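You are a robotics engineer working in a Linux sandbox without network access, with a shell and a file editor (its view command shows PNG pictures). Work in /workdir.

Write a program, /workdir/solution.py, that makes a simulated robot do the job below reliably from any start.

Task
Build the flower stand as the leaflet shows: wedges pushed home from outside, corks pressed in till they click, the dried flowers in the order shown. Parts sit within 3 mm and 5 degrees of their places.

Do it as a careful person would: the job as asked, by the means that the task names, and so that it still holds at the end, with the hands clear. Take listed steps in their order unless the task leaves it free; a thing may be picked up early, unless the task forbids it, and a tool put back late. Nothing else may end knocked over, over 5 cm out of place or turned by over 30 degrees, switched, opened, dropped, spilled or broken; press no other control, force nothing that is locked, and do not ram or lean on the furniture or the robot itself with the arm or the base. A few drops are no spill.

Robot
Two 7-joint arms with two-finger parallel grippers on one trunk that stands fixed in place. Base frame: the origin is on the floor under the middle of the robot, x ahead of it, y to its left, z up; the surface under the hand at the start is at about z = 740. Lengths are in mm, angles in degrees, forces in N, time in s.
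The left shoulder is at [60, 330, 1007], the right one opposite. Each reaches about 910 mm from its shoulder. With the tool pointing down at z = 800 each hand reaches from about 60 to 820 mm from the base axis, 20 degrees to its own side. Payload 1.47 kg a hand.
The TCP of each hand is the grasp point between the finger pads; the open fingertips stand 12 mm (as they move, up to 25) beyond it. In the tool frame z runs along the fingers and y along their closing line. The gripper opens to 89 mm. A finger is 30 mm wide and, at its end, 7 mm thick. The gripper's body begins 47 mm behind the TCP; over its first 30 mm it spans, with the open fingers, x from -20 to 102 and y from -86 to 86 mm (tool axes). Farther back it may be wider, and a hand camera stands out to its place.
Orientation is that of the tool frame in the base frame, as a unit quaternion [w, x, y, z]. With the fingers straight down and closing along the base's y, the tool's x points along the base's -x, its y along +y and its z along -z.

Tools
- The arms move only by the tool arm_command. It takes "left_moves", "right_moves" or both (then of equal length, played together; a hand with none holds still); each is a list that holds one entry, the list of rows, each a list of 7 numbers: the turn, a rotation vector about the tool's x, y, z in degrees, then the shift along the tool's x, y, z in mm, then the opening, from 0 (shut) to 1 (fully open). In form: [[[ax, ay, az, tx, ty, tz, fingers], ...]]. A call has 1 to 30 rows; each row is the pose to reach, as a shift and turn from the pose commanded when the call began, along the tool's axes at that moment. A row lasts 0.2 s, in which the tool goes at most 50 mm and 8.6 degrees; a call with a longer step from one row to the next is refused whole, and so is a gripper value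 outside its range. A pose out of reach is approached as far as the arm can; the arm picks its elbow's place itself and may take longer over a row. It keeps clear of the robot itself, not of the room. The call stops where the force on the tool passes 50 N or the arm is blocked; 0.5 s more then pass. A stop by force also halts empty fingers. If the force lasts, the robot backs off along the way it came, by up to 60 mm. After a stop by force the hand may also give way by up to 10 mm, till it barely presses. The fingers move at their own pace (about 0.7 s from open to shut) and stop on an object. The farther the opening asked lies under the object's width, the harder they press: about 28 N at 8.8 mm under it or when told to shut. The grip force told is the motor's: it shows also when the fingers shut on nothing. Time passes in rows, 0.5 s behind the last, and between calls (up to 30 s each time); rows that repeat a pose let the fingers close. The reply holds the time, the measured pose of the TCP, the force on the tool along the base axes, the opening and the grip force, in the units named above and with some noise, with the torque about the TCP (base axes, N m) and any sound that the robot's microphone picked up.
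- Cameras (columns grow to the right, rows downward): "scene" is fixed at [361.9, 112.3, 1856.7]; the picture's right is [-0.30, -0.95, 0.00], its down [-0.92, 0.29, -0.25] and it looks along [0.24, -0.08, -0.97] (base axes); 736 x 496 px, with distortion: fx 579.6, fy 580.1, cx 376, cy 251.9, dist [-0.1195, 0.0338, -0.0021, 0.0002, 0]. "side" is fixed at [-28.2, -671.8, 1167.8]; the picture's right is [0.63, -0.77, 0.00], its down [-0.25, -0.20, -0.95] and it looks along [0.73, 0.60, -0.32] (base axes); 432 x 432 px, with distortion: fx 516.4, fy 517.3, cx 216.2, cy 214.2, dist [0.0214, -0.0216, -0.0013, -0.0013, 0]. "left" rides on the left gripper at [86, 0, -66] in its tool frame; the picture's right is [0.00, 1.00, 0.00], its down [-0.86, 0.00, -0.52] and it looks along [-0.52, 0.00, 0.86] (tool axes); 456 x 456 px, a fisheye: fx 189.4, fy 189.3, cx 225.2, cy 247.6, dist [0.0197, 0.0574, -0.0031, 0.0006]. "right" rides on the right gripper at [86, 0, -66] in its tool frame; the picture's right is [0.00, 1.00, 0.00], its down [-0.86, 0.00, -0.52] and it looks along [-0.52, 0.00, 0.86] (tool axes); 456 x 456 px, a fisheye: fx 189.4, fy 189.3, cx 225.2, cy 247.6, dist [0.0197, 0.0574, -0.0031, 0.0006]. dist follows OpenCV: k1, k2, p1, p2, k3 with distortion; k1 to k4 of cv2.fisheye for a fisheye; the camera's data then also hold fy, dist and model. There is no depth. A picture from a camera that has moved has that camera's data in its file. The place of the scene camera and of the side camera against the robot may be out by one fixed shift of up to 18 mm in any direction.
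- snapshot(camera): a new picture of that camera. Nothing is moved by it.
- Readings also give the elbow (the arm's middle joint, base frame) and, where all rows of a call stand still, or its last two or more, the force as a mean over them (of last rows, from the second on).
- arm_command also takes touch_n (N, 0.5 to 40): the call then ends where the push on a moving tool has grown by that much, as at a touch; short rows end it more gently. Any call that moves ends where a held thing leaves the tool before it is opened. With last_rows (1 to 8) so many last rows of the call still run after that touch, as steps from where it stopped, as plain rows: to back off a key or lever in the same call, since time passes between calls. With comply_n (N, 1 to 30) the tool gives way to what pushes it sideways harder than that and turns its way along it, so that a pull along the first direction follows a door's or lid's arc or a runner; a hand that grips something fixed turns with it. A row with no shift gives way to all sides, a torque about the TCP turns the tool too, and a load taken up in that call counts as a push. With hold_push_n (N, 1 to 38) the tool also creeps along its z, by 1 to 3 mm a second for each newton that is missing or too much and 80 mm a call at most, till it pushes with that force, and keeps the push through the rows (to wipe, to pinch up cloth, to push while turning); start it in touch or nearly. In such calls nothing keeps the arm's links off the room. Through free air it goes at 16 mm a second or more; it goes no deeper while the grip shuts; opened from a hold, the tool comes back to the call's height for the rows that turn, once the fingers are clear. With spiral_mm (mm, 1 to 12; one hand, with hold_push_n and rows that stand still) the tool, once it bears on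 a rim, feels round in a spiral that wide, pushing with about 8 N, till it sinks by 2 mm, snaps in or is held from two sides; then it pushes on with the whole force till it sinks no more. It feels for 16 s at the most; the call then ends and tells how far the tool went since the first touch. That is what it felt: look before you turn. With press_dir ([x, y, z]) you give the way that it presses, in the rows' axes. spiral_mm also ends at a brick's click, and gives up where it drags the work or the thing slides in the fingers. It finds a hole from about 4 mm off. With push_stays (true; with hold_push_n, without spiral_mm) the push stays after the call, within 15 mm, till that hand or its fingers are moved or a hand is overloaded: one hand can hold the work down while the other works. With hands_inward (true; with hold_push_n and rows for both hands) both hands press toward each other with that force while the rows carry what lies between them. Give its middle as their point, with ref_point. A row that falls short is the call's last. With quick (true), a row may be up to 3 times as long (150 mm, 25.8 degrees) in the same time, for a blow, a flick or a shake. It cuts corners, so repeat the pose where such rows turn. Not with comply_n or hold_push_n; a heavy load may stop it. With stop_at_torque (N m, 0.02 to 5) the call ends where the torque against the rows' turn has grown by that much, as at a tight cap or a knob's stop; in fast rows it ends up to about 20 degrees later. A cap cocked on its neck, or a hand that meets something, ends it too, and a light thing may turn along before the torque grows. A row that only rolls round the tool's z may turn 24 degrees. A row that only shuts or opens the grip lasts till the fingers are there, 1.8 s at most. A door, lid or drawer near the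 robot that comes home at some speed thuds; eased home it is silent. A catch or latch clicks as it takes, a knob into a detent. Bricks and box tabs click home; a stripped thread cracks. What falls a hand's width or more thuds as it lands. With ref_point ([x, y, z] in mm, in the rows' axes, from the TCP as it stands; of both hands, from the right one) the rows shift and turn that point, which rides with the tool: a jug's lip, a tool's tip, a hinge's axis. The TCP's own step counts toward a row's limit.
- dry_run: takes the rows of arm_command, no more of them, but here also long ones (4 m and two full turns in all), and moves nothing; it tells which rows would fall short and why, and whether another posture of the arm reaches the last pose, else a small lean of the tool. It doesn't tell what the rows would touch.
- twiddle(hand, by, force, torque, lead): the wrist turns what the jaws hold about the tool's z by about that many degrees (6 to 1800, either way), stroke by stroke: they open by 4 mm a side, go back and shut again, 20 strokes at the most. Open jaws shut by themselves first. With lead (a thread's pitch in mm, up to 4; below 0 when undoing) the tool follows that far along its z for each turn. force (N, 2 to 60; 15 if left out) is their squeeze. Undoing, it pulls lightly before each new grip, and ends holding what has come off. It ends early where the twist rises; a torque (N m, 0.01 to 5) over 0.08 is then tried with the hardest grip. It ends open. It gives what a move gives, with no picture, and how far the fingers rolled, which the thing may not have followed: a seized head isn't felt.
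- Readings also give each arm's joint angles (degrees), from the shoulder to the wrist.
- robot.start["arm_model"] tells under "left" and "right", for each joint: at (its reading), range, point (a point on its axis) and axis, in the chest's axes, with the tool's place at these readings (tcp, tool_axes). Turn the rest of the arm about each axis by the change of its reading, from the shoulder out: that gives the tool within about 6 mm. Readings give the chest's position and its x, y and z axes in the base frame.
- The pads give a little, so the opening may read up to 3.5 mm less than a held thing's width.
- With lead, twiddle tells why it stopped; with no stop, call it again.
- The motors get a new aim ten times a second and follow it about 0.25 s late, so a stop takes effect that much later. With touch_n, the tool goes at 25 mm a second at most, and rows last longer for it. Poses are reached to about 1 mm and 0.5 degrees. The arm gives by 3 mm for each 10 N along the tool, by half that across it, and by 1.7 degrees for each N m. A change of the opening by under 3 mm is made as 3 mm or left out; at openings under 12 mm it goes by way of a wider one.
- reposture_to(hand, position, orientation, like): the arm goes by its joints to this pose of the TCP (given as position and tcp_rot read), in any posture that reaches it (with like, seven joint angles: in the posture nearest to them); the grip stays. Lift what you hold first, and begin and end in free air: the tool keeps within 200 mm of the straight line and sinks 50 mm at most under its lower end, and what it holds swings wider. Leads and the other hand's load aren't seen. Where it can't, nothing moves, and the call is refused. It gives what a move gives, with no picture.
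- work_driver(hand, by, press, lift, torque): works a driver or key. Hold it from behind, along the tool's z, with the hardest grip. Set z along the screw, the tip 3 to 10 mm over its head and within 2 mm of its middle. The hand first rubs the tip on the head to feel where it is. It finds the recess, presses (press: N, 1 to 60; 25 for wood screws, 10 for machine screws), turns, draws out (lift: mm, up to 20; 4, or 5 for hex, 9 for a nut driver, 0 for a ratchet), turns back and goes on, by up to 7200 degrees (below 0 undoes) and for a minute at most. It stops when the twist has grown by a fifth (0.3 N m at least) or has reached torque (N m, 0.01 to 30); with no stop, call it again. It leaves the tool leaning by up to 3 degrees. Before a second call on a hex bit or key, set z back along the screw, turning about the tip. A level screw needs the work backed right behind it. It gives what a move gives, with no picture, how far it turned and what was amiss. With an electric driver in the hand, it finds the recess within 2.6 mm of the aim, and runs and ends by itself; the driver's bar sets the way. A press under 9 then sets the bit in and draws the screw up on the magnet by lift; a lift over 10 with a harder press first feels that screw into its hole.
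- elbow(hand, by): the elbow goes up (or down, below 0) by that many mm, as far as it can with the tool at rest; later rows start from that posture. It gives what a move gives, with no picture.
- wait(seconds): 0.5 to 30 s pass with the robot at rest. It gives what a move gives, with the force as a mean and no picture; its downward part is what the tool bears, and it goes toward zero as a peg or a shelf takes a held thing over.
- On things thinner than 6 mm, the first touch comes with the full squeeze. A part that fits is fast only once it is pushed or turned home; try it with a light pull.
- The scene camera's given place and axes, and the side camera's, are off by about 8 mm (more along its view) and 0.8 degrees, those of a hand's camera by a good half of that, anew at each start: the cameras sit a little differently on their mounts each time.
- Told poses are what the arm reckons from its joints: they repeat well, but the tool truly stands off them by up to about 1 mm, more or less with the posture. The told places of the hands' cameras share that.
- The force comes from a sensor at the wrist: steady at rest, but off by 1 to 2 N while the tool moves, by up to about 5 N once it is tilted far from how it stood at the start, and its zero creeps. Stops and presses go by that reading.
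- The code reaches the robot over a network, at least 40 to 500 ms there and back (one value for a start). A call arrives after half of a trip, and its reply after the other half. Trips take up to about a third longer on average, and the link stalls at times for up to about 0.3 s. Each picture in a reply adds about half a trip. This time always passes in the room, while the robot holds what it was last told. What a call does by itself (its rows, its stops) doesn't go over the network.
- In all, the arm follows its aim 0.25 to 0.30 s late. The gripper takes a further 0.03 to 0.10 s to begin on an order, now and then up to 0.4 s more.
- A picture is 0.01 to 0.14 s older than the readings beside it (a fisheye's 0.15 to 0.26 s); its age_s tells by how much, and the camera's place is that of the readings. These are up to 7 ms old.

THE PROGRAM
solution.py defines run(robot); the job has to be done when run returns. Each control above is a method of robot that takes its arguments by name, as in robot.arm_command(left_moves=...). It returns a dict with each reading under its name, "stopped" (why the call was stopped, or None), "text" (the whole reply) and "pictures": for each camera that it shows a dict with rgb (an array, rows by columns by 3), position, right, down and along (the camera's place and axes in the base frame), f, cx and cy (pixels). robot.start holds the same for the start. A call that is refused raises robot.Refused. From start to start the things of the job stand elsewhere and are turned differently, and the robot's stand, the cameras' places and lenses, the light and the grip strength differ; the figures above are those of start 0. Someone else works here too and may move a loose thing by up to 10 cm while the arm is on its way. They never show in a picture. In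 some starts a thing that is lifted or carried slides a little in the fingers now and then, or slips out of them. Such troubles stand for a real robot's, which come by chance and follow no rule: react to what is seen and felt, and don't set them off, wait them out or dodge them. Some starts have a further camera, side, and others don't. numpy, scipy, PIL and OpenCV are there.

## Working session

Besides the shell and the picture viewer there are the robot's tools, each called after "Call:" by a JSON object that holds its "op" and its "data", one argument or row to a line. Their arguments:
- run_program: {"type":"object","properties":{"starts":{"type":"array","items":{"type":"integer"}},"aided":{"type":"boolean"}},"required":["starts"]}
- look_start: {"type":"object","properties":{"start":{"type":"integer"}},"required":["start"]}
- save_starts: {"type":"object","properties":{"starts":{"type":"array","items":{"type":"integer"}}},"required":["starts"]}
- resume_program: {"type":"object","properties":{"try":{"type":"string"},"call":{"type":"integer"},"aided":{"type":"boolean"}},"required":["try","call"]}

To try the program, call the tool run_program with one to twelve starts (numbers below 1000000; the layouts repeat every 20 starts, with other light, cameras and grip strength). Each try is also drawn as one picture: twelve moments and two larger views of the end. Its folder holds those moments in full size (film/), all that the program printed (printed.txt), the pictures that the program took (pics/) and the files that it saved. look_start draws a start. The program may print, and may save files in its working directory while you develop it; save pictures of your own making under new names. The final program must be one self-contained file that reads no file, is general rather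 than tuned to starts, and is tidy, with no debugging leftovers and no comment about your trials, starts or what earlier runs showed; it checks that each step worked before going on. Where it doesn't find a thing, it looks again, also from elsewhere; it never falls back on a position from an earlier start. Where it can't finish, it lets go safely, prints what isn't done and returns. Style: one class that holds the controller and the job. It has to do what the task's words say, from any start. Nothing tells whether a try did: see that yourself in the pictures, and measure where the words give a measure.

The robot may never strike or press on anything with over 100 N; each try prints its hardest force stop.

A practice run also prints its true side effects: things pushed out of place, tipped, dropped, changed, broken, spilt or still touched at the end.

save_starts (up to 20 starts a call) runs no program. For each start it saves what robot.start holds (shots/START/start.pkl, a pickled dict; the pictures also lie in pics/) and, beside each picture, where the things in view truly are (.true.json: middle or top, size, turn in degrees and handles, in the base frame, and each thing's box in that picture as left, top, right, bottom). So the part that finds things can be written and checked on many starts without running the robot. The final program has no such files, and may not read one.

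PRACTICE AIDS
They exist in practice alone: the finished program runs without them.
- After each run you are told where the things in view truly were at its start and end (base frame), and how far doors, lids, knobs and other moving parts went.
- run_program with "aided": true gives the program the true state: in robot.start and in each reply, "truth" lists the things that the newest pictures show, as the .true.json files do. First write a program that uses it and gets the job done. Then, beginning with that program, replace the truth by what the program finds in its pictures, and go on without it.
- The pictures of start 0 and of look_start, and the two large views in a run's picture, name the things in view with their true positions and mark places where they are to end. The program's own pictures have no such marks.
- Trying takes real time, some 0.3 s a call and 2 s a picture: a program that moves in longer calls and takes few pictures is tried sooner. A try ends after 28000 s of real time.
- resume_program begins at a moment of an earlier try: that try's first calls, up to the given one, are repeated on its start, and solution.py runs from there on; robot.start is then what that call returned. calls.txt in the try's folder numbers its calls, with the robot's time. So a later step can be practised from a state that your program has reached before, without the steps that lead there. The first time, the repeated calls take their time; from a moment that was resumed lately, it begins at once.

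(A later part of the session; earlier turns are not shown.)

```bash
cd /workdir; for s in 24 25 26 28 32 39; do echo "== $s"; W=150 ./lg.py 8 $s 30 2000 q | grep -E "PLAN (wedge|tube|lav|bil|glo|bun|cork|post)|SETBACK|way out|gone" | grep -v "no way was found to move the tube" | grep -v "cost inf" | sed 's/PLAN //; s/seat None //; s/ cost / c/; s/grasp /g/' | tr '\n' ';' ; echo; done
```

```text
== 24
 post left seat 0 c1.3 g0 [567. 317. 802.];64 SETBACK the post slipped out of the fingers; post left seat 0 c2.3 g16 [568. 316. 802.]; post left seat 1 c2.1 g12 [735. 327. 794.]; wedge right seat 1 c4.9 g2 [452. -179. 755.]; wedge right c20.8 g22 [595. -298. 756.] park [668. -446. 740.]; wedge right seat 0 c3.3 g0 [673. -448. 750.]; SETBACK the wedge is not home; tube right seat 3 c2.1 g6 [596. -215. 794.]; SETBACK the tube is not in its seat; tube left seat 2 c3.1 g6 [635. -142. 794.]; tube left seat 1 c4.8 g14 [636. -87. 794.];596 SETBACK it found no way there; nothing moved; tube left seat 0 c3.9 g26 [634. -87. 965.]; SETBACK the tube is not in its seat; tube right seat 1 c5.3 g15 [519. -601. 761.];782 SETBACK the fingers missed the tube; tube right seat 0 c6.8 g16 [575. -682. 774.]; SETBACK the tube is not where it was; tube right seat 3 c2.9 g6 [635. -253. 794.];842 SETBACK the hand did not get there; tube right seat 3 c1.6 g26 [566. 50. 895.];847 SETBACK the hand did not get there;
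== 25
 post left seat 0 c1.6 g6 [552. 257. 802.]; wedge right c36.1 g52 [592. -358. 744.] park [443. 26. 740.];213 SETBACK the wedge slipped out of the fingers; way out wedge 3377 [inf 12.1 3.5] ['billy button', 'bunny tail']; way out bunny tail 6 [4.1] []; bunny tail left c27.2 g0 [704. -189. 886.] park [466. 456. 749.];250 SETBACK it found no way there; nothing moved; bunny tail left c21.0 g6 [705. -189. 1056.] park [645. 142. 749.]; way out wedge 3485 [4.9] []; wedge right c28.5 g68 loose [748. -159. 750.] park [436. -437. 740.];297 SETBACK the fingers missed the wedge; way out wedge 3573 [15.2 4.4] ['billy button']; way out billy button 6 [6.5] []; billy button left c25.6 g0 [704. -133. 879.] park [537. 191. 749.]; SETBACK the billy button is not where it was; way out wedge 3501 [8.] []; wedge right c29.8 g68 loose [741. -155. 750.] park [445. -6. 740.]; wedge left seat 0 c4.2 g2 [444. 2. 750.]; SETBACK the wedge is not in its seat; way out wedge 3729 [4.7] []; wedge left c34.7 g68 loose [667. -73. 743.] park [435. -209. 740.]; wedge right seat 0 c5.0 g4 [437. -217. 750.];
== 26
 post left seat 0 c1.5 g12 [461. 222. 794.]; post left seat 1 c1.5 g2 [649. 267. 802.]; wedge left seat 1 c3.8 g0 [462. -184. 756.]; way out wedge 3583 [inf inf 16.2 16.3 16.2 16.2 16.3 16.2 16.2 16.2 16.2 16.3 16.3] ['lavender', 'globe amaranth']; way out globe amaranth 6 [2.7] []; globe amaranth right c20.7 g3 [702. -353. 879.] park [708. 167. 749.]; way out globe amaranth 6 [inf] []; SETBACK no way was found to move the globe amaranth; way out globe amaranth 6 [inf] []; SETBACK no way was found to move the globe amaranth; way out wedge 3579 [inf 14.9 13.8 15.9 10.9 11.7 12.3 17.6 13.1 14.9 11.3 11.9] ['lavender']; way out lavender 6 [4.5] []; lavender right c28.7 g2 [703. -297. 890.] park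 [557. -569. 749.]; way out wedge 3436 [18.5 17.2 17.2 17.9 16.1 16.7 18.5 16.6 17.2 16.3 16.3 16.] []; wedge right c40.4 g68 loose [666. -320. 755.] park [444. -101. 740.]; wedge right seat 0 c4.1 g6 [439. -100. 751.]; tube right seat 2 c2.0 g4 [517. -404. 786.];587 SETBACK the tube does not go in;
== 28
 post left seat 0 c1.1 g0 [541. 253. 802.]; post left seat 1 c0.9 g0 [487. 257. 802.]; wedge left seat 1 c2.7 g0 [460. -183. 756.]; way out wedge 3727 [2.7] []; wedge right c25.3 g68 loose [500. -358. 744.] park [438. -30. 740.]; wedge left c22.5 g52 [418. -22. 743.] park [441. -76. 740.]; wedge left seat 0 c3.1 g6 [440. -82. 750.]; tube left seat 2 c0.6 g0 [548. -87. 786.];542 SETBACK the tube does not go in;
== 32
88 k3 gone wedge -0.33465767687818576; post right seat 1 c5.0 g30 [626. -5. 761.]; tube right c22.2 g20 [625. -188. 763.] park [510. -184. 749.];178 k9 gone wedge -0.29333574141819474; post left seat 0 c5.3 g36 [528. -0. 748.]; way out wedge 3669 [2.8] []; way out wedge 3696 [2.3] []; wedge right c40.8 g68 loose [449. -356. 743.] park [446. 29. 743.]; wedge right c22.2 g52 [438. 22. 743.] park [439. 129. 740.]; wedge left seat 1 c2.4 g0 [439. 124. 750.]; SETBACK the wedge is not home; way out wedge 3836 [3.3] []; wedge right c43.7 g68 loose [446. -489. 743.] park [449. -72. 743.];540 SETBACK the fingers missed the wedge; way out wedge 3712 [3.1] []; wedge right c47.0 g68 loose [446. -486. 743.] park [440. -29. 743.]; wedge left c26.8 g35 [437. -34. 743.] park [437. 14. 740.]; wedge right seat 0 c3.6 g4 [436. 20. 750.];661 SETBACK the wedge slipped out of the fingers; wedge right seat 0 c5.5 g0 [435. 30. 751.]; tube right seat 2 c6.3 g12 [476. -156. 753.]; gone parts tray -0.5060769444519765; gone sign -0.31767183374877234; SETBACK the tube is not where it was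; tube right seat 2 c8.0 g17 [475. -157. 752.]; tube right seat 3 c1.8 g6 [536. -505. 786.]; tube right seat 1 c16.0 g0 [742. -362. 786.]; SETBACK the tube is not in its seat; way out tube 372 [3.] []; tube right c45.3 g26 loose [576. -51. 812.] park [456. -44. 832.]; SETBACK the tube is not where it was; way out tube 285 [3.7] []; tube right c31.2 g26 loose [752. -553. 752.] park [764. -231. 752.];
== 39
 post left seat 1 c0.8 g2 [622. 293. 802.]; post left seat 0 c2.0 g2 [733. 259. 802.]; wedge right seat 0 c5.2 g0 [498. -219. 758.]; SETBACK the wedge is not home; way out wedge 3785 [2.6] []; wedge right c28.3 g68 loose [451. -167. 743.] park [433. -168. 740.];288 SETBACK the fingers missed the wedge; way out wedge 3891 [2.9] []; wedge right c35.0 g68 loose [456. -165. 744.] park [438. -219. 740.];324 SETBACK the fingers missed the wedge; way out wedge 3813 [2.9] []; wedge left c49.6 g68 loose [455. -166. 744.] park [681. 162. 744.];391 k32 gone parts tray -0.25511862520608125; wedge left c25.7 g52 [693. 157. 743.] park [441. -252. 740.]; wedge left seat 1 c3.9 g2 [442. -257. 750.]; tube left seat 2 c2.1 g10 [635. -143. 794.]; gone lavender -0.487688490574074; SETBACK the tube is not where it was; tube right seat 2 c2.4 g6 [596. -282. 794.]; tube right seat 3 c2.6 g6 [641. -141. 794.]; tube right seat 0 c2.1 g4 [635. -199. 794.];652 SETBACK the tube does not go in;
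```

```bash
cd /workdir; ./lg.py 8 24 512 610 j| grep -v "sight plinth"; ./lg.py 8 24 825 848 j | grep -v "sight plinth"; echo ======; ./lg.py 8 30 355 392 j; echo =====; ./lg.py 8 25 195 275 j
```

```text
513 #209 r r5 [596.6 -210. 892.6] l15 J [20 22 -2 100 -15 62 -68] w 24.8
518 #210 r r17 [562.6 54.4 938.8] l15 J [38 37 6 70 -19 77 -72] w 24.8
#211Lr  k45 slid 0.34 0.37 [0.1 -4.4 -0.7] [0.7 1.6 -0.]
 sight 0.75 0.74 moved 0.8 plin 0.78/71 pale 0.85/154 tube 0.34/60
522 #212 r r18 t5 [561.7 55. 861.1] l15 J [38 40 7 77 -20 67 -69] F [-0.8, -0.9, 3.3] w 24.8
 lowered tube left 2.9
525 #213 r r7 [553.5 68.3 916.5] l15 J [39 39 7 71 -19 75 -70] w 34.8
#214Lr  k46 sight 0.69 0.68 moved 0.8 plin 0.78/73 pale 0.82/167 post 0.52/34 tube 0.08/38 wedg 0.24/2 wedg 0.01/7
 check tube 0.08/-0.38
 SETBACK the tube is not in its seat
531 #215 r r21 [513.7 -330.8 1072.2] l10 J [16 -4 -10 104 -11 82 -35] w 34.8
536 #216 r r21 [260.8 -479.9 1080.2] l0 J [-10 -47 -16 135 -12 92 14] w 34.8
541 #217 l r24 [557.2 64.3 889.9] l25 J [-1 13 28 123 19 25 128] w 58.0
#218Ll 543 #219 l r1 [557.2 64.4 914.3] l25 J [-2 11 27 122 19 29 129] w 58.0
546 #220 l repost [548.6 63.1 914.] l0 J [27 19 2 101 -1 60 -11] w 58.0
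548 #221 l r3 [549.5 63.2 888.4] l0 J [27 21 2 103 -1 56 -11] w 58.0
#222Ll 554 #223 l r26 [549.8 45. 889.] l25 J [25 16 11 116 -38 40 -97] F [-0.4, -1.7, -0.8] w 58.0
#224Ll  k47 search tube 23 18 [565.1 53.3 796.9] fill 0.50 edges 0.18 False
 search tube 5 5 [635.5 -87.1 794.] fill 0.80 edges 0.47 True
 inspect tube (635.5 -87.1 794.0) y-89 t0L ERR[0.5 -1.1 -0.0 y0 t0] | tube LOST | tube LOST
 PLAN tube left seat 2 cost 3.1 grasp 6 [635. -142. 794.]
560 #225 l r11 [611.4 -142.9 904.8] l15 J [34 50 17 58 -27 64 -124] w 34.8
#226Ll  k48 confirm tube edges 0.35 fill 0.73 moved 0.9
 confirm tube (635.5 -142.5 794.0) y-178 t0L ERR[0.5 -0.5 -0.0 y0 t0]
564 #227 l r13 t3 [629.5 -143.3 847.] l15 J [35 58 16 54 -28 61 -124] w 34.8
565 #228 l r1 [629.4 -143.2 846.9] l15 J [35 58 16 54 -28 61 -124] w 24.8
567 #229 l r5 [629.3 -142.6 891.8] l15 J [35 56 17 50 -27 67 -126] w 24.8
570 #230 l r15 [536.1 85. 938.5] l15 J [19 9 13 113 -19 52 -106] w 24.8
#231Ll  k49 slid 0.35 0.50 [5.7 4.5 -2.5] [-0.3 4. 0.1]
 sight 0.64 0.63 SLID moved 0.3 plin 0.77/79 pale 0.77/267 dark 0.48/100 post 0.53/82 post 0.48/72 wedg 0.49/45 wedg 0.55/60 tube 0.50/64
572 #232 l r1 [536.3 83.4 942.2] l11 J [18 10 14 111 -14 55 -110] w 24.8
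#233Ll  k50 slid 0.49 0.50 [-2.6 -1.6 -0.2] [0. -3.4 -0.]
 sight 0.65 0.64 moved 0.5 plin 0.64/79 pale 0.78/250 dark 0.54/70 post 0.50/80 post 0.50/65 wedg 0.47/38 wedg 0.53/60 tube 0.49/63
577 #234 l r18 t5 [536.7 85. 861.1] l11 J [18 17 12 116 -19 44 -106] w 24.8
 lowered tube left 0.8
579 #235 l r7 [527.4 79.3 920.] l10 J [18 11 14 113 -15 52 -108] w 34.8
#236Ll  k51 sight 0.64 0.63 moved 0.5 plin 0.82/117 pale 0.77/270 dark 0.47/149 post 0.55/88 post 0.46/75 tube 0.22/38 wedg 0.46/46 wedg 0.56/61
 check tube 0.22/0.35
 PLAN tube left seat 1 cost 4.8 grasp 14 [636. -87. 794.]
585 #237 l repost [585.7 -121.8 908.5] l45 J [63 49 -15 66 -37 68 102] F [-0.9, -3.5, -1.5] w 34.8
587 #238 l r3 [585.4 -121.4 883.7] l45 J [62 50 -15 68 -37 66 104] F [-1.1, -3.4, -1.3] w 32.0
#239Ll  k52 confirm tube edges 0.32 fill 0.28 moved 0.8
 confirm tube (634.8 -87.0 794.0) y-145 t0L ERR[-0.2 -1.0 -0.0 y0 t0]
590 #240 l r13 t3 [619.6 -96.9 841.2] l45 J [59 54 -16 68 -38 60 104] F [-1.2, -3.4, -1.3] w 32.0
592 #241 l r1 [619.4 -97.2 841.4] l45 J [59 54 -16 68 -38 60 104] F [-1.1, -3.5, -1.1] w 24.8
593 #242 l r5 [619.3 -97.6 886.8] l45 J [59 51 -16 67 -37 64 101] F [-1.0, -3.6, -1.8] w 24.8
596 #243 l r6 [619.2 -97.7 1012.] l45 J [59 46 -16 56 -34 76 91] F [-0.9, -3.4, -1.6] w 24.8
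 SETBACK it found no way there; nothing moved
 PLAN tube left seat 0 cost 3.9 grasp 26 [634. -87. 965.]
600 #244 l r14 [495.7 144.9 932.4] l45 J [59 26 -24 97 -25 89 133] F [-1.9, -3.0, -1.7] w 24.8
#245Ll  k53 slid 0.13 0.33 [0.1 0.4 0.4] [-0. -0.3 -0.]
 sight 0.63 0.63 SLID moved 0.7 plin 0.65/31 pale 0.77/49 post 0.41/17 wedg 0.45/20 tube 0.33/16
604 #246 l r16 t5 [497.1 142.1 861.] l45 J [58 32 -23 100 -24 80 137] F [-1.9, -3.0, -1.7] w 24.8
 lowered tube left 1.2
606 #247 l r7 [497.5 99.5 903.5] l45 J [60 34 -22 89 -22 90 136] F [-1.8, -3.1, -1.6] w 32.0
#248Ll  k54 sight 0.64 0.63 moved 0.5 plin 0.75/44 pale 0.71/85 dark 0.79/21 post 0.50/35 tube 0.01/23 wedg 0.45/37
 check tube 0.01/-0.76
 SETBACK the tube is not in its seat
828 #337 r r16 [622.1 -235.3 905.1] l15 J [2 19 14 105 -24 54 -96] w 35.2
#338Lr  k67 confirm tube edges 0.59 fill 0.81 moved 1.1
 confirm tube (635.9 -254.3 794.0) y125 t0L ERR[0.9 -0.3 -0.0 y0 t0]
832 #339 r r13 t3 [631.4 -248.9 846.3] l15 J [1 25 12 106 -27 46 -95] w 35.2
833 #340 r r1 [631.4 -248.7 846.5] l15 J [1 25 12 106 -27 46 -95] w 24.8
835 #341 r r5 [631.8 -248.7 891.4] l15 J [1 22 13 104 -24 52 -97] w 24.8
839 #342 r r19 [561.4 55.8 947.5] l15 J [30 37 20 70 -27 79 -68] F [-0.1, -1.0, 10.9] w 24.8
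841 #343 r repost [561.2 55.7 990.1] l15 J [44 36 -2 63 -14 84 -76] w 24.8
842 #344 r r4 [562. 55.8 947.1] l15 J [44 36 -1 70 -15 76 -74] F [0.1, -0.9, 11.2] w 24.8
 SETBACK the hand did not get there
 PLAN tube right seat 3 cost 1.6 grasp 26 [566. 50. 895.]
845 #345 r r6 [561.9 56.2 946.4] l15 J [44 36 -1 70 -15 77 -74] F [-0.2, -0.9, 19.9] w 24.8
846 #346 r repost [561.2 55. 963.3] l15 J [43 36 -1 67 -15 80 -75] w 24.8
847 #347 r r3 [560.7 56.3 945.9] l15 J [43 36 0 71 -15 76 -74] F [-0.4, -0.8, 7.8] w 24.8
 SETBACK the hand did not get there
======
357 #136 r r23 [436. 35.4 829.4] l14 J [38 19 10 118 -26 43 3] w 24.1
363 #137 r r23 [437.9 35.6 808.4] l25 J [34 22 18 120 -50 41 -71] w 24.1
#138Lr  k26 search wedge 75 26 [541.1 112.5 766.6] fill -0.00 edges 0.21 False
 search wedge 49 13 [509.9 -30.8 840.3] fill -0.63 edges 0.43 False
 search wedge 36 12 [592.4 33.8 766.2] fill 0.03 edges 0.32 False
 search wedge 24 7 [421.8 77.8 831.4] fill -1.10 edges 0.37 False
 search wedge 17 4 [5.871e+02 -6.000e-01 8.330e+02] fill -1.05 edges 0.00 True
 inspect cork LOST | cork LOST | wedge (592.4 33.8 766.2) y-127 t81 ERR[-107.6 51.8 23.2 y0 t-9]
368 #139 r r15 [563.3 24. 879.1] l25 J [15 22 22 114 -34 25 -138] w 24.1
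#140Lr 371 #141 r r3 [563.4 24. 930.1] l25 J [12 17 26 112 -28 31 -144] w 24.1
373 #142 r repost [602.4 17.2 921.2] l0 J [31 37 2 72 -1 70 -87] w 24.1
375 #143 r r5 [602.3 15.9 854.7] l0 J [31 40 2 78 -2 62 -86] F [-1.2, 0.0, 3.6] w 24.4 stopped in row 5 (right hand): the force on the tool passed its limit at 50 N (the readings are from after the
 SETBACK the hand did not get there
380 #144 r r21 [563.4 23.7 878.5] l25 J [24 21 12 114 -27 23 -143] w 24.1
#145Lr 387 #146 r r22 [604.4 16.5 854.5] l0 J [30 41 4 77 -3 62 -86] F [-1.4, -1.3, 12.0] w 24.4
388 #147 r repost [602.3 16.5 921.6] l0 J [32 37 2 73 -1 70 -87] w 24.1
390 #148 r r5 [604. 17.5 854.6] l0 J [31 41 2 78 -2 62 -87] F [-2.3, -1.2, 11.6] w 24.9
 SETBACK the hand did not get there
=====
196 #93 r r1 [735.6 -229.2 974.1] l25 J [15 43 -26 61 43 80 87] w 46.3
200 #94 r repost [589.2 -364.4 976.8] l1 J [0 11 -4 102 1 66 -74] w 46.3
202 #95 r r8 [588.8 -365.4 825.9] l1 J [-4 21 0 114 -1 44 -72] w 46.3
#96Lr  k19 confirm wedge edges 0.71 fill 0.73 moved 0.7
 confirm wedge (592.6 -358.7 744.3) y-21 t90 ERR[1.6 0.3 1.3 y0 t-0]
206 #97 r r13 t3 [589.5 -365.2 766.9] l0 J [-4 28 1 115 -1 36 -73] w 46.3
207 #98 r r1 [589.7 -365.2 767.2] l0 J [-4 28 1 115 -1 36 -73] w 37.9
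209 #99 r r5 [589.7 -365.4 811.9] l0 J [-5 23 1 114 -1 42 -73] w 37.9
210 #100 r r3 [589.2 -365.2 862.4] l0 J [-5 18 1 112 -1 50 -73] w 37.9
213 #101 r repost [423.5 22.7 934.7] l82 J [90 17 -20 130 -87 75 -34] w 0.0 stopped (right hand): the held thing left the tool; the commanded pose is now the measured one thud
 SETBACK the wedge slipped out of the fingers
216 #102 r repost [259.8 -479.8 1079.6] l0 J [-36 -45 -1 135 0 90 -2] w 0.0 thud, thud
221 #103 l r23 [4.347e+02 6.000e-01 8.250e+02] l0 J [10 20 33 120 -16 44 113] w 59.5
#104Ll 222 #105 l r1 [4.350e+02 8.000e-01 8.502e+02] l0 J [9 17 34 120 -13 47 111] w 59.5
225 #106 l repost [449. 14.9 853.5] l25 J [39 33 1 89 -1 83 0] w 59.5
226 #107 l r3 [448.4 14.5 828.] l25 J [38 35 1 90 -1 80 0] w 59.5
#108Ll 231 #109 l r18 [454.6 34.9 825.6] l0 J [22 16 15 122 -6 43 -79] w 59.5
#110Ll  k20 inspect wedge LOST
 way out wedge 3377 [inf 12.1 3.5] ['billy button', 'bunny tail']
 way out bunny tail 6 [4.1] []
 PLAN bunny tail left seat None cost 27.2 grasp 0 [704. -189. 886.] park [466. 456. 749.]
235 #111 l r6 [453.9 35.7 950.8] l0 J [21 5 16 114 -2 61 -82] w 15.6
240 #112 l repost [629.2 -189.7 975.3] l89 J [80 52 -39 81 -91 43 137] w 15.6
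242 #113 l r7 [628. -190.8 852.] l89 J [78 66 -36 75 -91 47 146] w 15.6
#114Ll  k21 confirm bunny tail edges 0.61 fill 0.72 moved 0.7
 confirm bunny tail (702.8 -190.6 826.0) y-180 t2 ERR[1.8 -0.6 -0.0 y0 t1]
246 #115 l r14 t3 [688.3 -190.5 849.6] l88 J [68 73 -34 60 -89 44 140] w 15.6
247 #116 l r1 [688.4 -190.3 849.7] l88 J [68 73 -34 60 -89 44 140] w 2.4
248 #117 l r5 [689.3 -190.7 894.8] l88 J [69 68 -35 64 -89 42 138] w 2.4
250 #118 l r6 [688.9 -190.2 1019.4] l88 J [69 54 -35 67 -87 40 126] w 2.4
 SETBACK it found no way there; nothing moved
 PLAN bunny tail left seat None cost 21.0 grasp 6 [705. -189. 1056.] park [645. 142. 749.]
255 #119 l repost [713. 69.2 923.7] l5 J [20 50 3 52 0 74 -25] w 2.4
257 #120 l r7 [713.3 69.6 798.1] l5 J [19 55 3 64 0 57 -25] w 2.4
259 #121 l r6 t3 [713.4 69.6 768.2] l5 J [19 58 3 64 0 54 -26] w 2.4
261 #122 l r7 [709.3 73. 828.5] l5 J [19 52 3 64 0 60 -26] w 16.1
265 #123 l r15 [697.9 47.5 951.2] l13 J [24 41 5 64 -14 67 -65] w 16.1
268 #124 l r14 [673. 17.6 954.9] l25 J [24 34 11 79 -32 57 -112] w 16.1
#125Ll 274 #126 l r22 [696.9 75.4 939.2] l10 J [23 37 -2 72 4 61 -2] w 16.1
```

```bash
cd /workdir; ./lg.py 8 24 50 66; echo ====; ./lg.py 8 32 645 664; echo ====; ./lg.py 8 33 95 210 | grep -v "slid\|confirm"; grep -h -i "trouble\|slip\|moved" runs/008_start*/printed.txt | head
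```

```text
57 #22 l repost [566.7 316.4 912.9] l0 w 88.8
#23Ll  k2 confirm post edges 0.69 fill 0.88 moved 0.9
 confirm post (566.9 316.4 802.0) y-5 t0L ERR[-0.1 -0.6 0.0 y-0 t0]
61 #24 l r12 t3 [567.4 317.3 852.9] l0 w 30.0
62 #25 l r1 [567.7 317.3 852.9] l0 w 16.0
64 #26 l r5 [566.8 317.1 898.2] l0 w 0.0 stopped in row 5 (left hand): the held thing left the tool; the commanded pose is now the measured one
 SETBACK the post slipped out of the fingers
====
645 #268 r r24 [438.8 24.6 809.5] l25 w 39.9
#269Lr 646 #270 r r1 [438.4 24. 834.4] l25 w 39.9
649 #271 r repost [456.5 12.2 830.9] l0 w 39.9
650 #272 r r3 [456.7 13.1 805.9] l0 w 39.9
#273Lr  k48 search wedge 53 42 [435.9 20.3 750.1] fill 0.61 edges 0.50 True
 inspect wedge (435.9 20.3 750.1) y-83 t0L ERR[-0.1 1.3 0.1 y-1 t0]
 PLAN wedge right seat 0 cost 3.6 grasp 4 [436. 20. 750.]
655 #274 r r14 [435.9 20.2 830.1] l15 w 16.0
#275Lr  k49 confirm wedge edges 0.70 fill 0.38 moved 1.5
 confirm wedge (435.8 21.7 750.0) y-82 t0L ERR[-0.2 2.7 0.0 y-0 t0]
658 #276 r r12 t3 [438. 6.8 771.8] l15 w 16.0
659 #277 r r1 [438. 6.8 771.9] l15 w 6.1
661 #278 r r5 [438.1 6. 816.7] l15 w 0.0 stopped in row 5 (right hand): the held thing left the tool; the commanded pose is now the measured one
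 SETBACK the wedge slipped out of the fingers
663 #279 r repost [431.2 19.5 828.7] l25 w 0.0
#280Lr ====
97 #37 l r13 [550.6 50.1 850.4] l0 w 20.4
99 #38 l r7 [549.8 50. 910.7] l0 w 32.4
#39Ll  k6 sight 0.42 0.72 moved 5.7 plin 0.85/164 post 0.53/115
 sight plinth (579.3 -52.0 751.1) y-65 t0L ERR[0.3 0.0 0.1 y0 t0] | post (550.9 49.7 800.1) y-65 t0L ERR[-0.1 0.7 0.1 y1 t0]
 check post 0.53/0.91
 PLAN post left seat 1 cost 2.0 grasp 16 [703. 169. 802.]
101 #40 l repost [693.8 189.1 912.2] l15 w 32.4
105 #42 l r13 t3 [699.7 172.9 854.5] l15 w 32.4
106 #43 l r1 [699.5 173. 854.2] l15 w 20.0
108 #44 l r5 [699.6 173.5 899.3] l15 w 20.0
111 #45 l r13 [638.7 -133.5 878.2] l15 w 20.0
 sight 0.68 0.67 moved 0.7 plin 0.68/64 post 0.62/42
 sight plinth (579.4 -52.7 751.0) y-65 t0L ERR[0.4 -0.7 0.0 y0 t0] | post (641.0 -138.2 826.3) y116 t0L ERR[0.0 0.8 -0.7 y-0 t0]
113 #47 l r7 t5 [637.9 -133.9 851.2] l15 F [-0.6, 0.3, 2.6] w 20.0
 lowered post left 2.4
116 #48 l r7 [630.8 -120.5 906.6] l15 w 34.5
#49Ll  k9 sight 0.63 0.62 moved 0.8 plin 0.75/63 post 0.41/45
 sight plinth (579.1 -52.0 751.1) y-65 t0L ERR[0.1 0.0 0.1 y0 t0] | post (550.9 49.7 800.1) y-65 t0L ERR[-0.1 0.7 0.1 y1 t0]
 check post 0.41/0.95
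 PLAN dark rail left seat 0 cost 1.3 grasp 4 [601. 315. 761.]
121 #50 l r18 [579.5 315.2 837.4] l15 w 60.5
124 #52 l r13 t3 [594.8 314.7 778.3] l15 w 60.5
126 #53 l r1 [594.8 314.5 778.7] l15 w 48.0
128 #54 l r5 [594.7 314.6 823.6] l15 w 48.0
132 #55 l r19 [594.1 -39.2 885.9] l15 w 48.0
 sight 0.71 0.70 moved 0.3 plin 0.80/50 dark 0.65/135
 sight plinth (579.2 -52.2 751.0) y-65 t0L ERR[0.2 -0.2 0.0 y0 t0] | dark rail (596.9 -45.1 868.2) y116 t0L ERR[-0.1 -0.1 0.2 y-0 t0]
137 #57 l r18 t5 [593. -38.9 804.8] l15 F [0.3, -1.4, 2.3] w 48.0
 lowered dark rail left 3.1
140 #58 l r7 [586. -24.2 860.5] l15 w 59.5
#59Ll  k12 sight 0.68 0.67 moved 0.4 plin 0.81/126 dark 0.57/191 post 0.65/92 post 0.53/8
 sight plinth (579.3 -52.0 751.3) y-65 t0L ERR[0.3 0.0 0.3 y0 t0] | post (551.1 49.7 800.3) y-65 t0L ERR[0.1 0.7 0.3 y0 t0]
 check dark 0.57/0.32
 PLAN pale rail left seat 0 cost 0.7 grasp 2 [598. 230. 761.]
144 #60 l r19 [598.4 229.1 836.5] l0 w 59.5
148 #62 l r12 t3 [598.1 230.3 777.3] l0 w 59.5
150 #63 l r1 [598. 230.2 777.3] l0 w 48.0
151 #64 l r5 [597.5 229.1 822.2] l0 w 48.0
156 #65 l r19 [595.7 -44.1 884.7] l0 w 48.0
 sight 0.69 0.68 moved 0.6 plin 0.76/51 pale 0.64/147
 sight plinth (578.9 -52.3 751.0) y-65 t0L ERR[-0.1 -0.3 0.0 y0 t0] | pale rail (596.1 -44.6 868.9) y-64 t0L ERR[0.1 -0.6 -0.1 y-0 t0]
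158 #67 l r11 t5 [595.4 -43.2 875.3] l0 w 48.0 TOUCH6
159 #68 l r8 t7 [595.5 -43.8 875.2] l0 w 48.0 TOUCH3
 lowered pale rail left 37.4
160 #69 l r1 [595.1 -43.7 884.3] l0 w 48.0
 sight 0.68 0.67 moved 0.1 plin 0.75/50 pale 0.63/145
 sight plinth (578.9 -52.4 751.0) y-65 t0L ERR[-0.1 -0.4 0.0 y0 t0] | pale rail (595.4 -44.2 868.3) y-65 t0L ERR[0.4 -0.2 0.3 y0 t0]
163 #71 l r11 t5 [595.1 -44. 860.] l1 w 48.0 TOUCH8
165 #72 l r5 t7 [595.7 -45.3 860.1] l0 w 48.0 TOUCH3
182 #73 l r4 hold_push_n=7 spiral_mm=3 [595.4 -43.6 856.8] l0 F [1.3, -1.4, 6.4] w 48.0
183 #74 l r1 [595.3 -42.9 856.8] l1 F [2.7, -1.9, 2.5] w 48.0
 lowered pale rail left 18.8
184 #75 l r3 [593.6 -42.4 881.9] l0 w 48.0
 sight 0.19 0.27 0.24 SLID moved 2.9 plin 0.80/44 pale 0.63/155
 sight plinth (581.6 -51.5 751.0) y-71 t0L ERR[0.6 0.5 -0.0 y-4 t0] | pale rail (593.6 -42.2 868.4) y-68 t8L ERR[-0.4 -0.2 0.4 y-0 t-1]
186 #77 l r3 [599. -47.5 881.9] l8 w 48.0
 sight 0.70 0.60 moved 2.2 plin 0.83/49 pale 0.63/155
 sight plinth (583.7 -50.7 751.0) y-71 t0L ERR[2.7 1.3 -0.0 y-4 t0] | pale rail (598.3 -45.4 868.5) y-71 t0L ERR[0.3 -0.4 0.5 y0 t0]
188 #79 l r11 t5 [602.1 -46.7 873.] l9 w 48.0 TOUCH6
190 #80 l r8 t7 [601.4 -46.6 865.8] l9 w 48.0 TOUCH4
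207 #81 l r4 hold_push_n=7 spiral_mm=3 [603.1 -48.3 859.1] l9 F [1.2, 0.6, 5.3] w 48.0
208 #82 l r1 [602.7 -48.5 858.8] l9 F [-0.3, 1.3, 2.8] w 48.0
 lowered pale rail left 23.5
210 #83 l r3 [602. -48.2 880.6] l9 F [0.0, 0.0, -4.6] w 48.0
 SETBACK the pale rail does not go in
 PLAN pale rail left seat 0 cost inf grasp 0 [601. -46. 867.]
 SETBACK no way was found to move the pale rail
 PLAN pale rail left seat 0 cost inf grasp 0 [601. -46. 867.]
 SETBACK no way was found to move the pale rail
 PLAN pale rail left seat 0 cost inf grasp 0 [601. -46. 867.]
 SETBACK no way was found to move the pale rail
 PLAN pale rail left seat 0 cost inf grasp 0 [601. -46. 867.]
 SETBACK no way was found to move the pale rail
 PLAN pale rail left seat 0 cost inf grasp 0 [601. -46. 867.]
 SETBACK no way was found to move the pale rail
 PLAN pale rail left seat 0 cost inf grasp 0 [601. -46. 867.]
 SETBACK no way was found to move the pale rail
 PLAN pale rail left seat 0 cost inf grasp 0 [601. -46. 867.]
 SETBACK no way was found to move the pale rail
 PLAN pale rail left seat 0 cost inf grasp 0 [601. -46. 867.]
 SETBACK no way was found to move the pale rail
```

```bash
cd /workdir; wc -l src/*.py; ls; ls runs
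```

```text
   107 src/00_head.py
   130 src/10_build.py
    83 src/12_kit.py
    33 src/14_tint.py
    53 src/15_free.py
    86 src/17_grasp.py
    15 src/25_init.py
    71 src/30_arm.py
   164 src/32_move.py
   203 src/40_see.py
   176 src/45_find.py
    72 src/50_world.py
   181 src/52_track.py
   235 src/55_plan.py
   299 src/60_job.py
    63 src/80_dbg.py
     4 src/90_run.py
    21 src/91_dbgrun.py
  1996 total
build.py
cam.py
dev.py
exp_kin.py
exp_phys.py
exp_survey.py
explore1.py
lg.py
m2.sh
mkphys.py
mock.py
mont.py
pics
py
replay.py
run2.sh
runs
shots
solution.py
src
src_bak1
start0
tmp
truth.py
002_start0
003_start0
004_start0
004_start1
004_start2
005_start0
005_start1
005_start12
005_start14
005_start15
005_start16
005_start17
005_start18
005_start3
005_start5
005_start7
005_start9
006_start0
006_start20
006_start40
007_start0
007_start100
007_start20
007_start40
007_start60
007_start80
008_start120
008_start22
008_start24
008_start25
008_start26
008_start28
008_start30
008_start31
008_start32
008_start33
008_start37
008_start39
```

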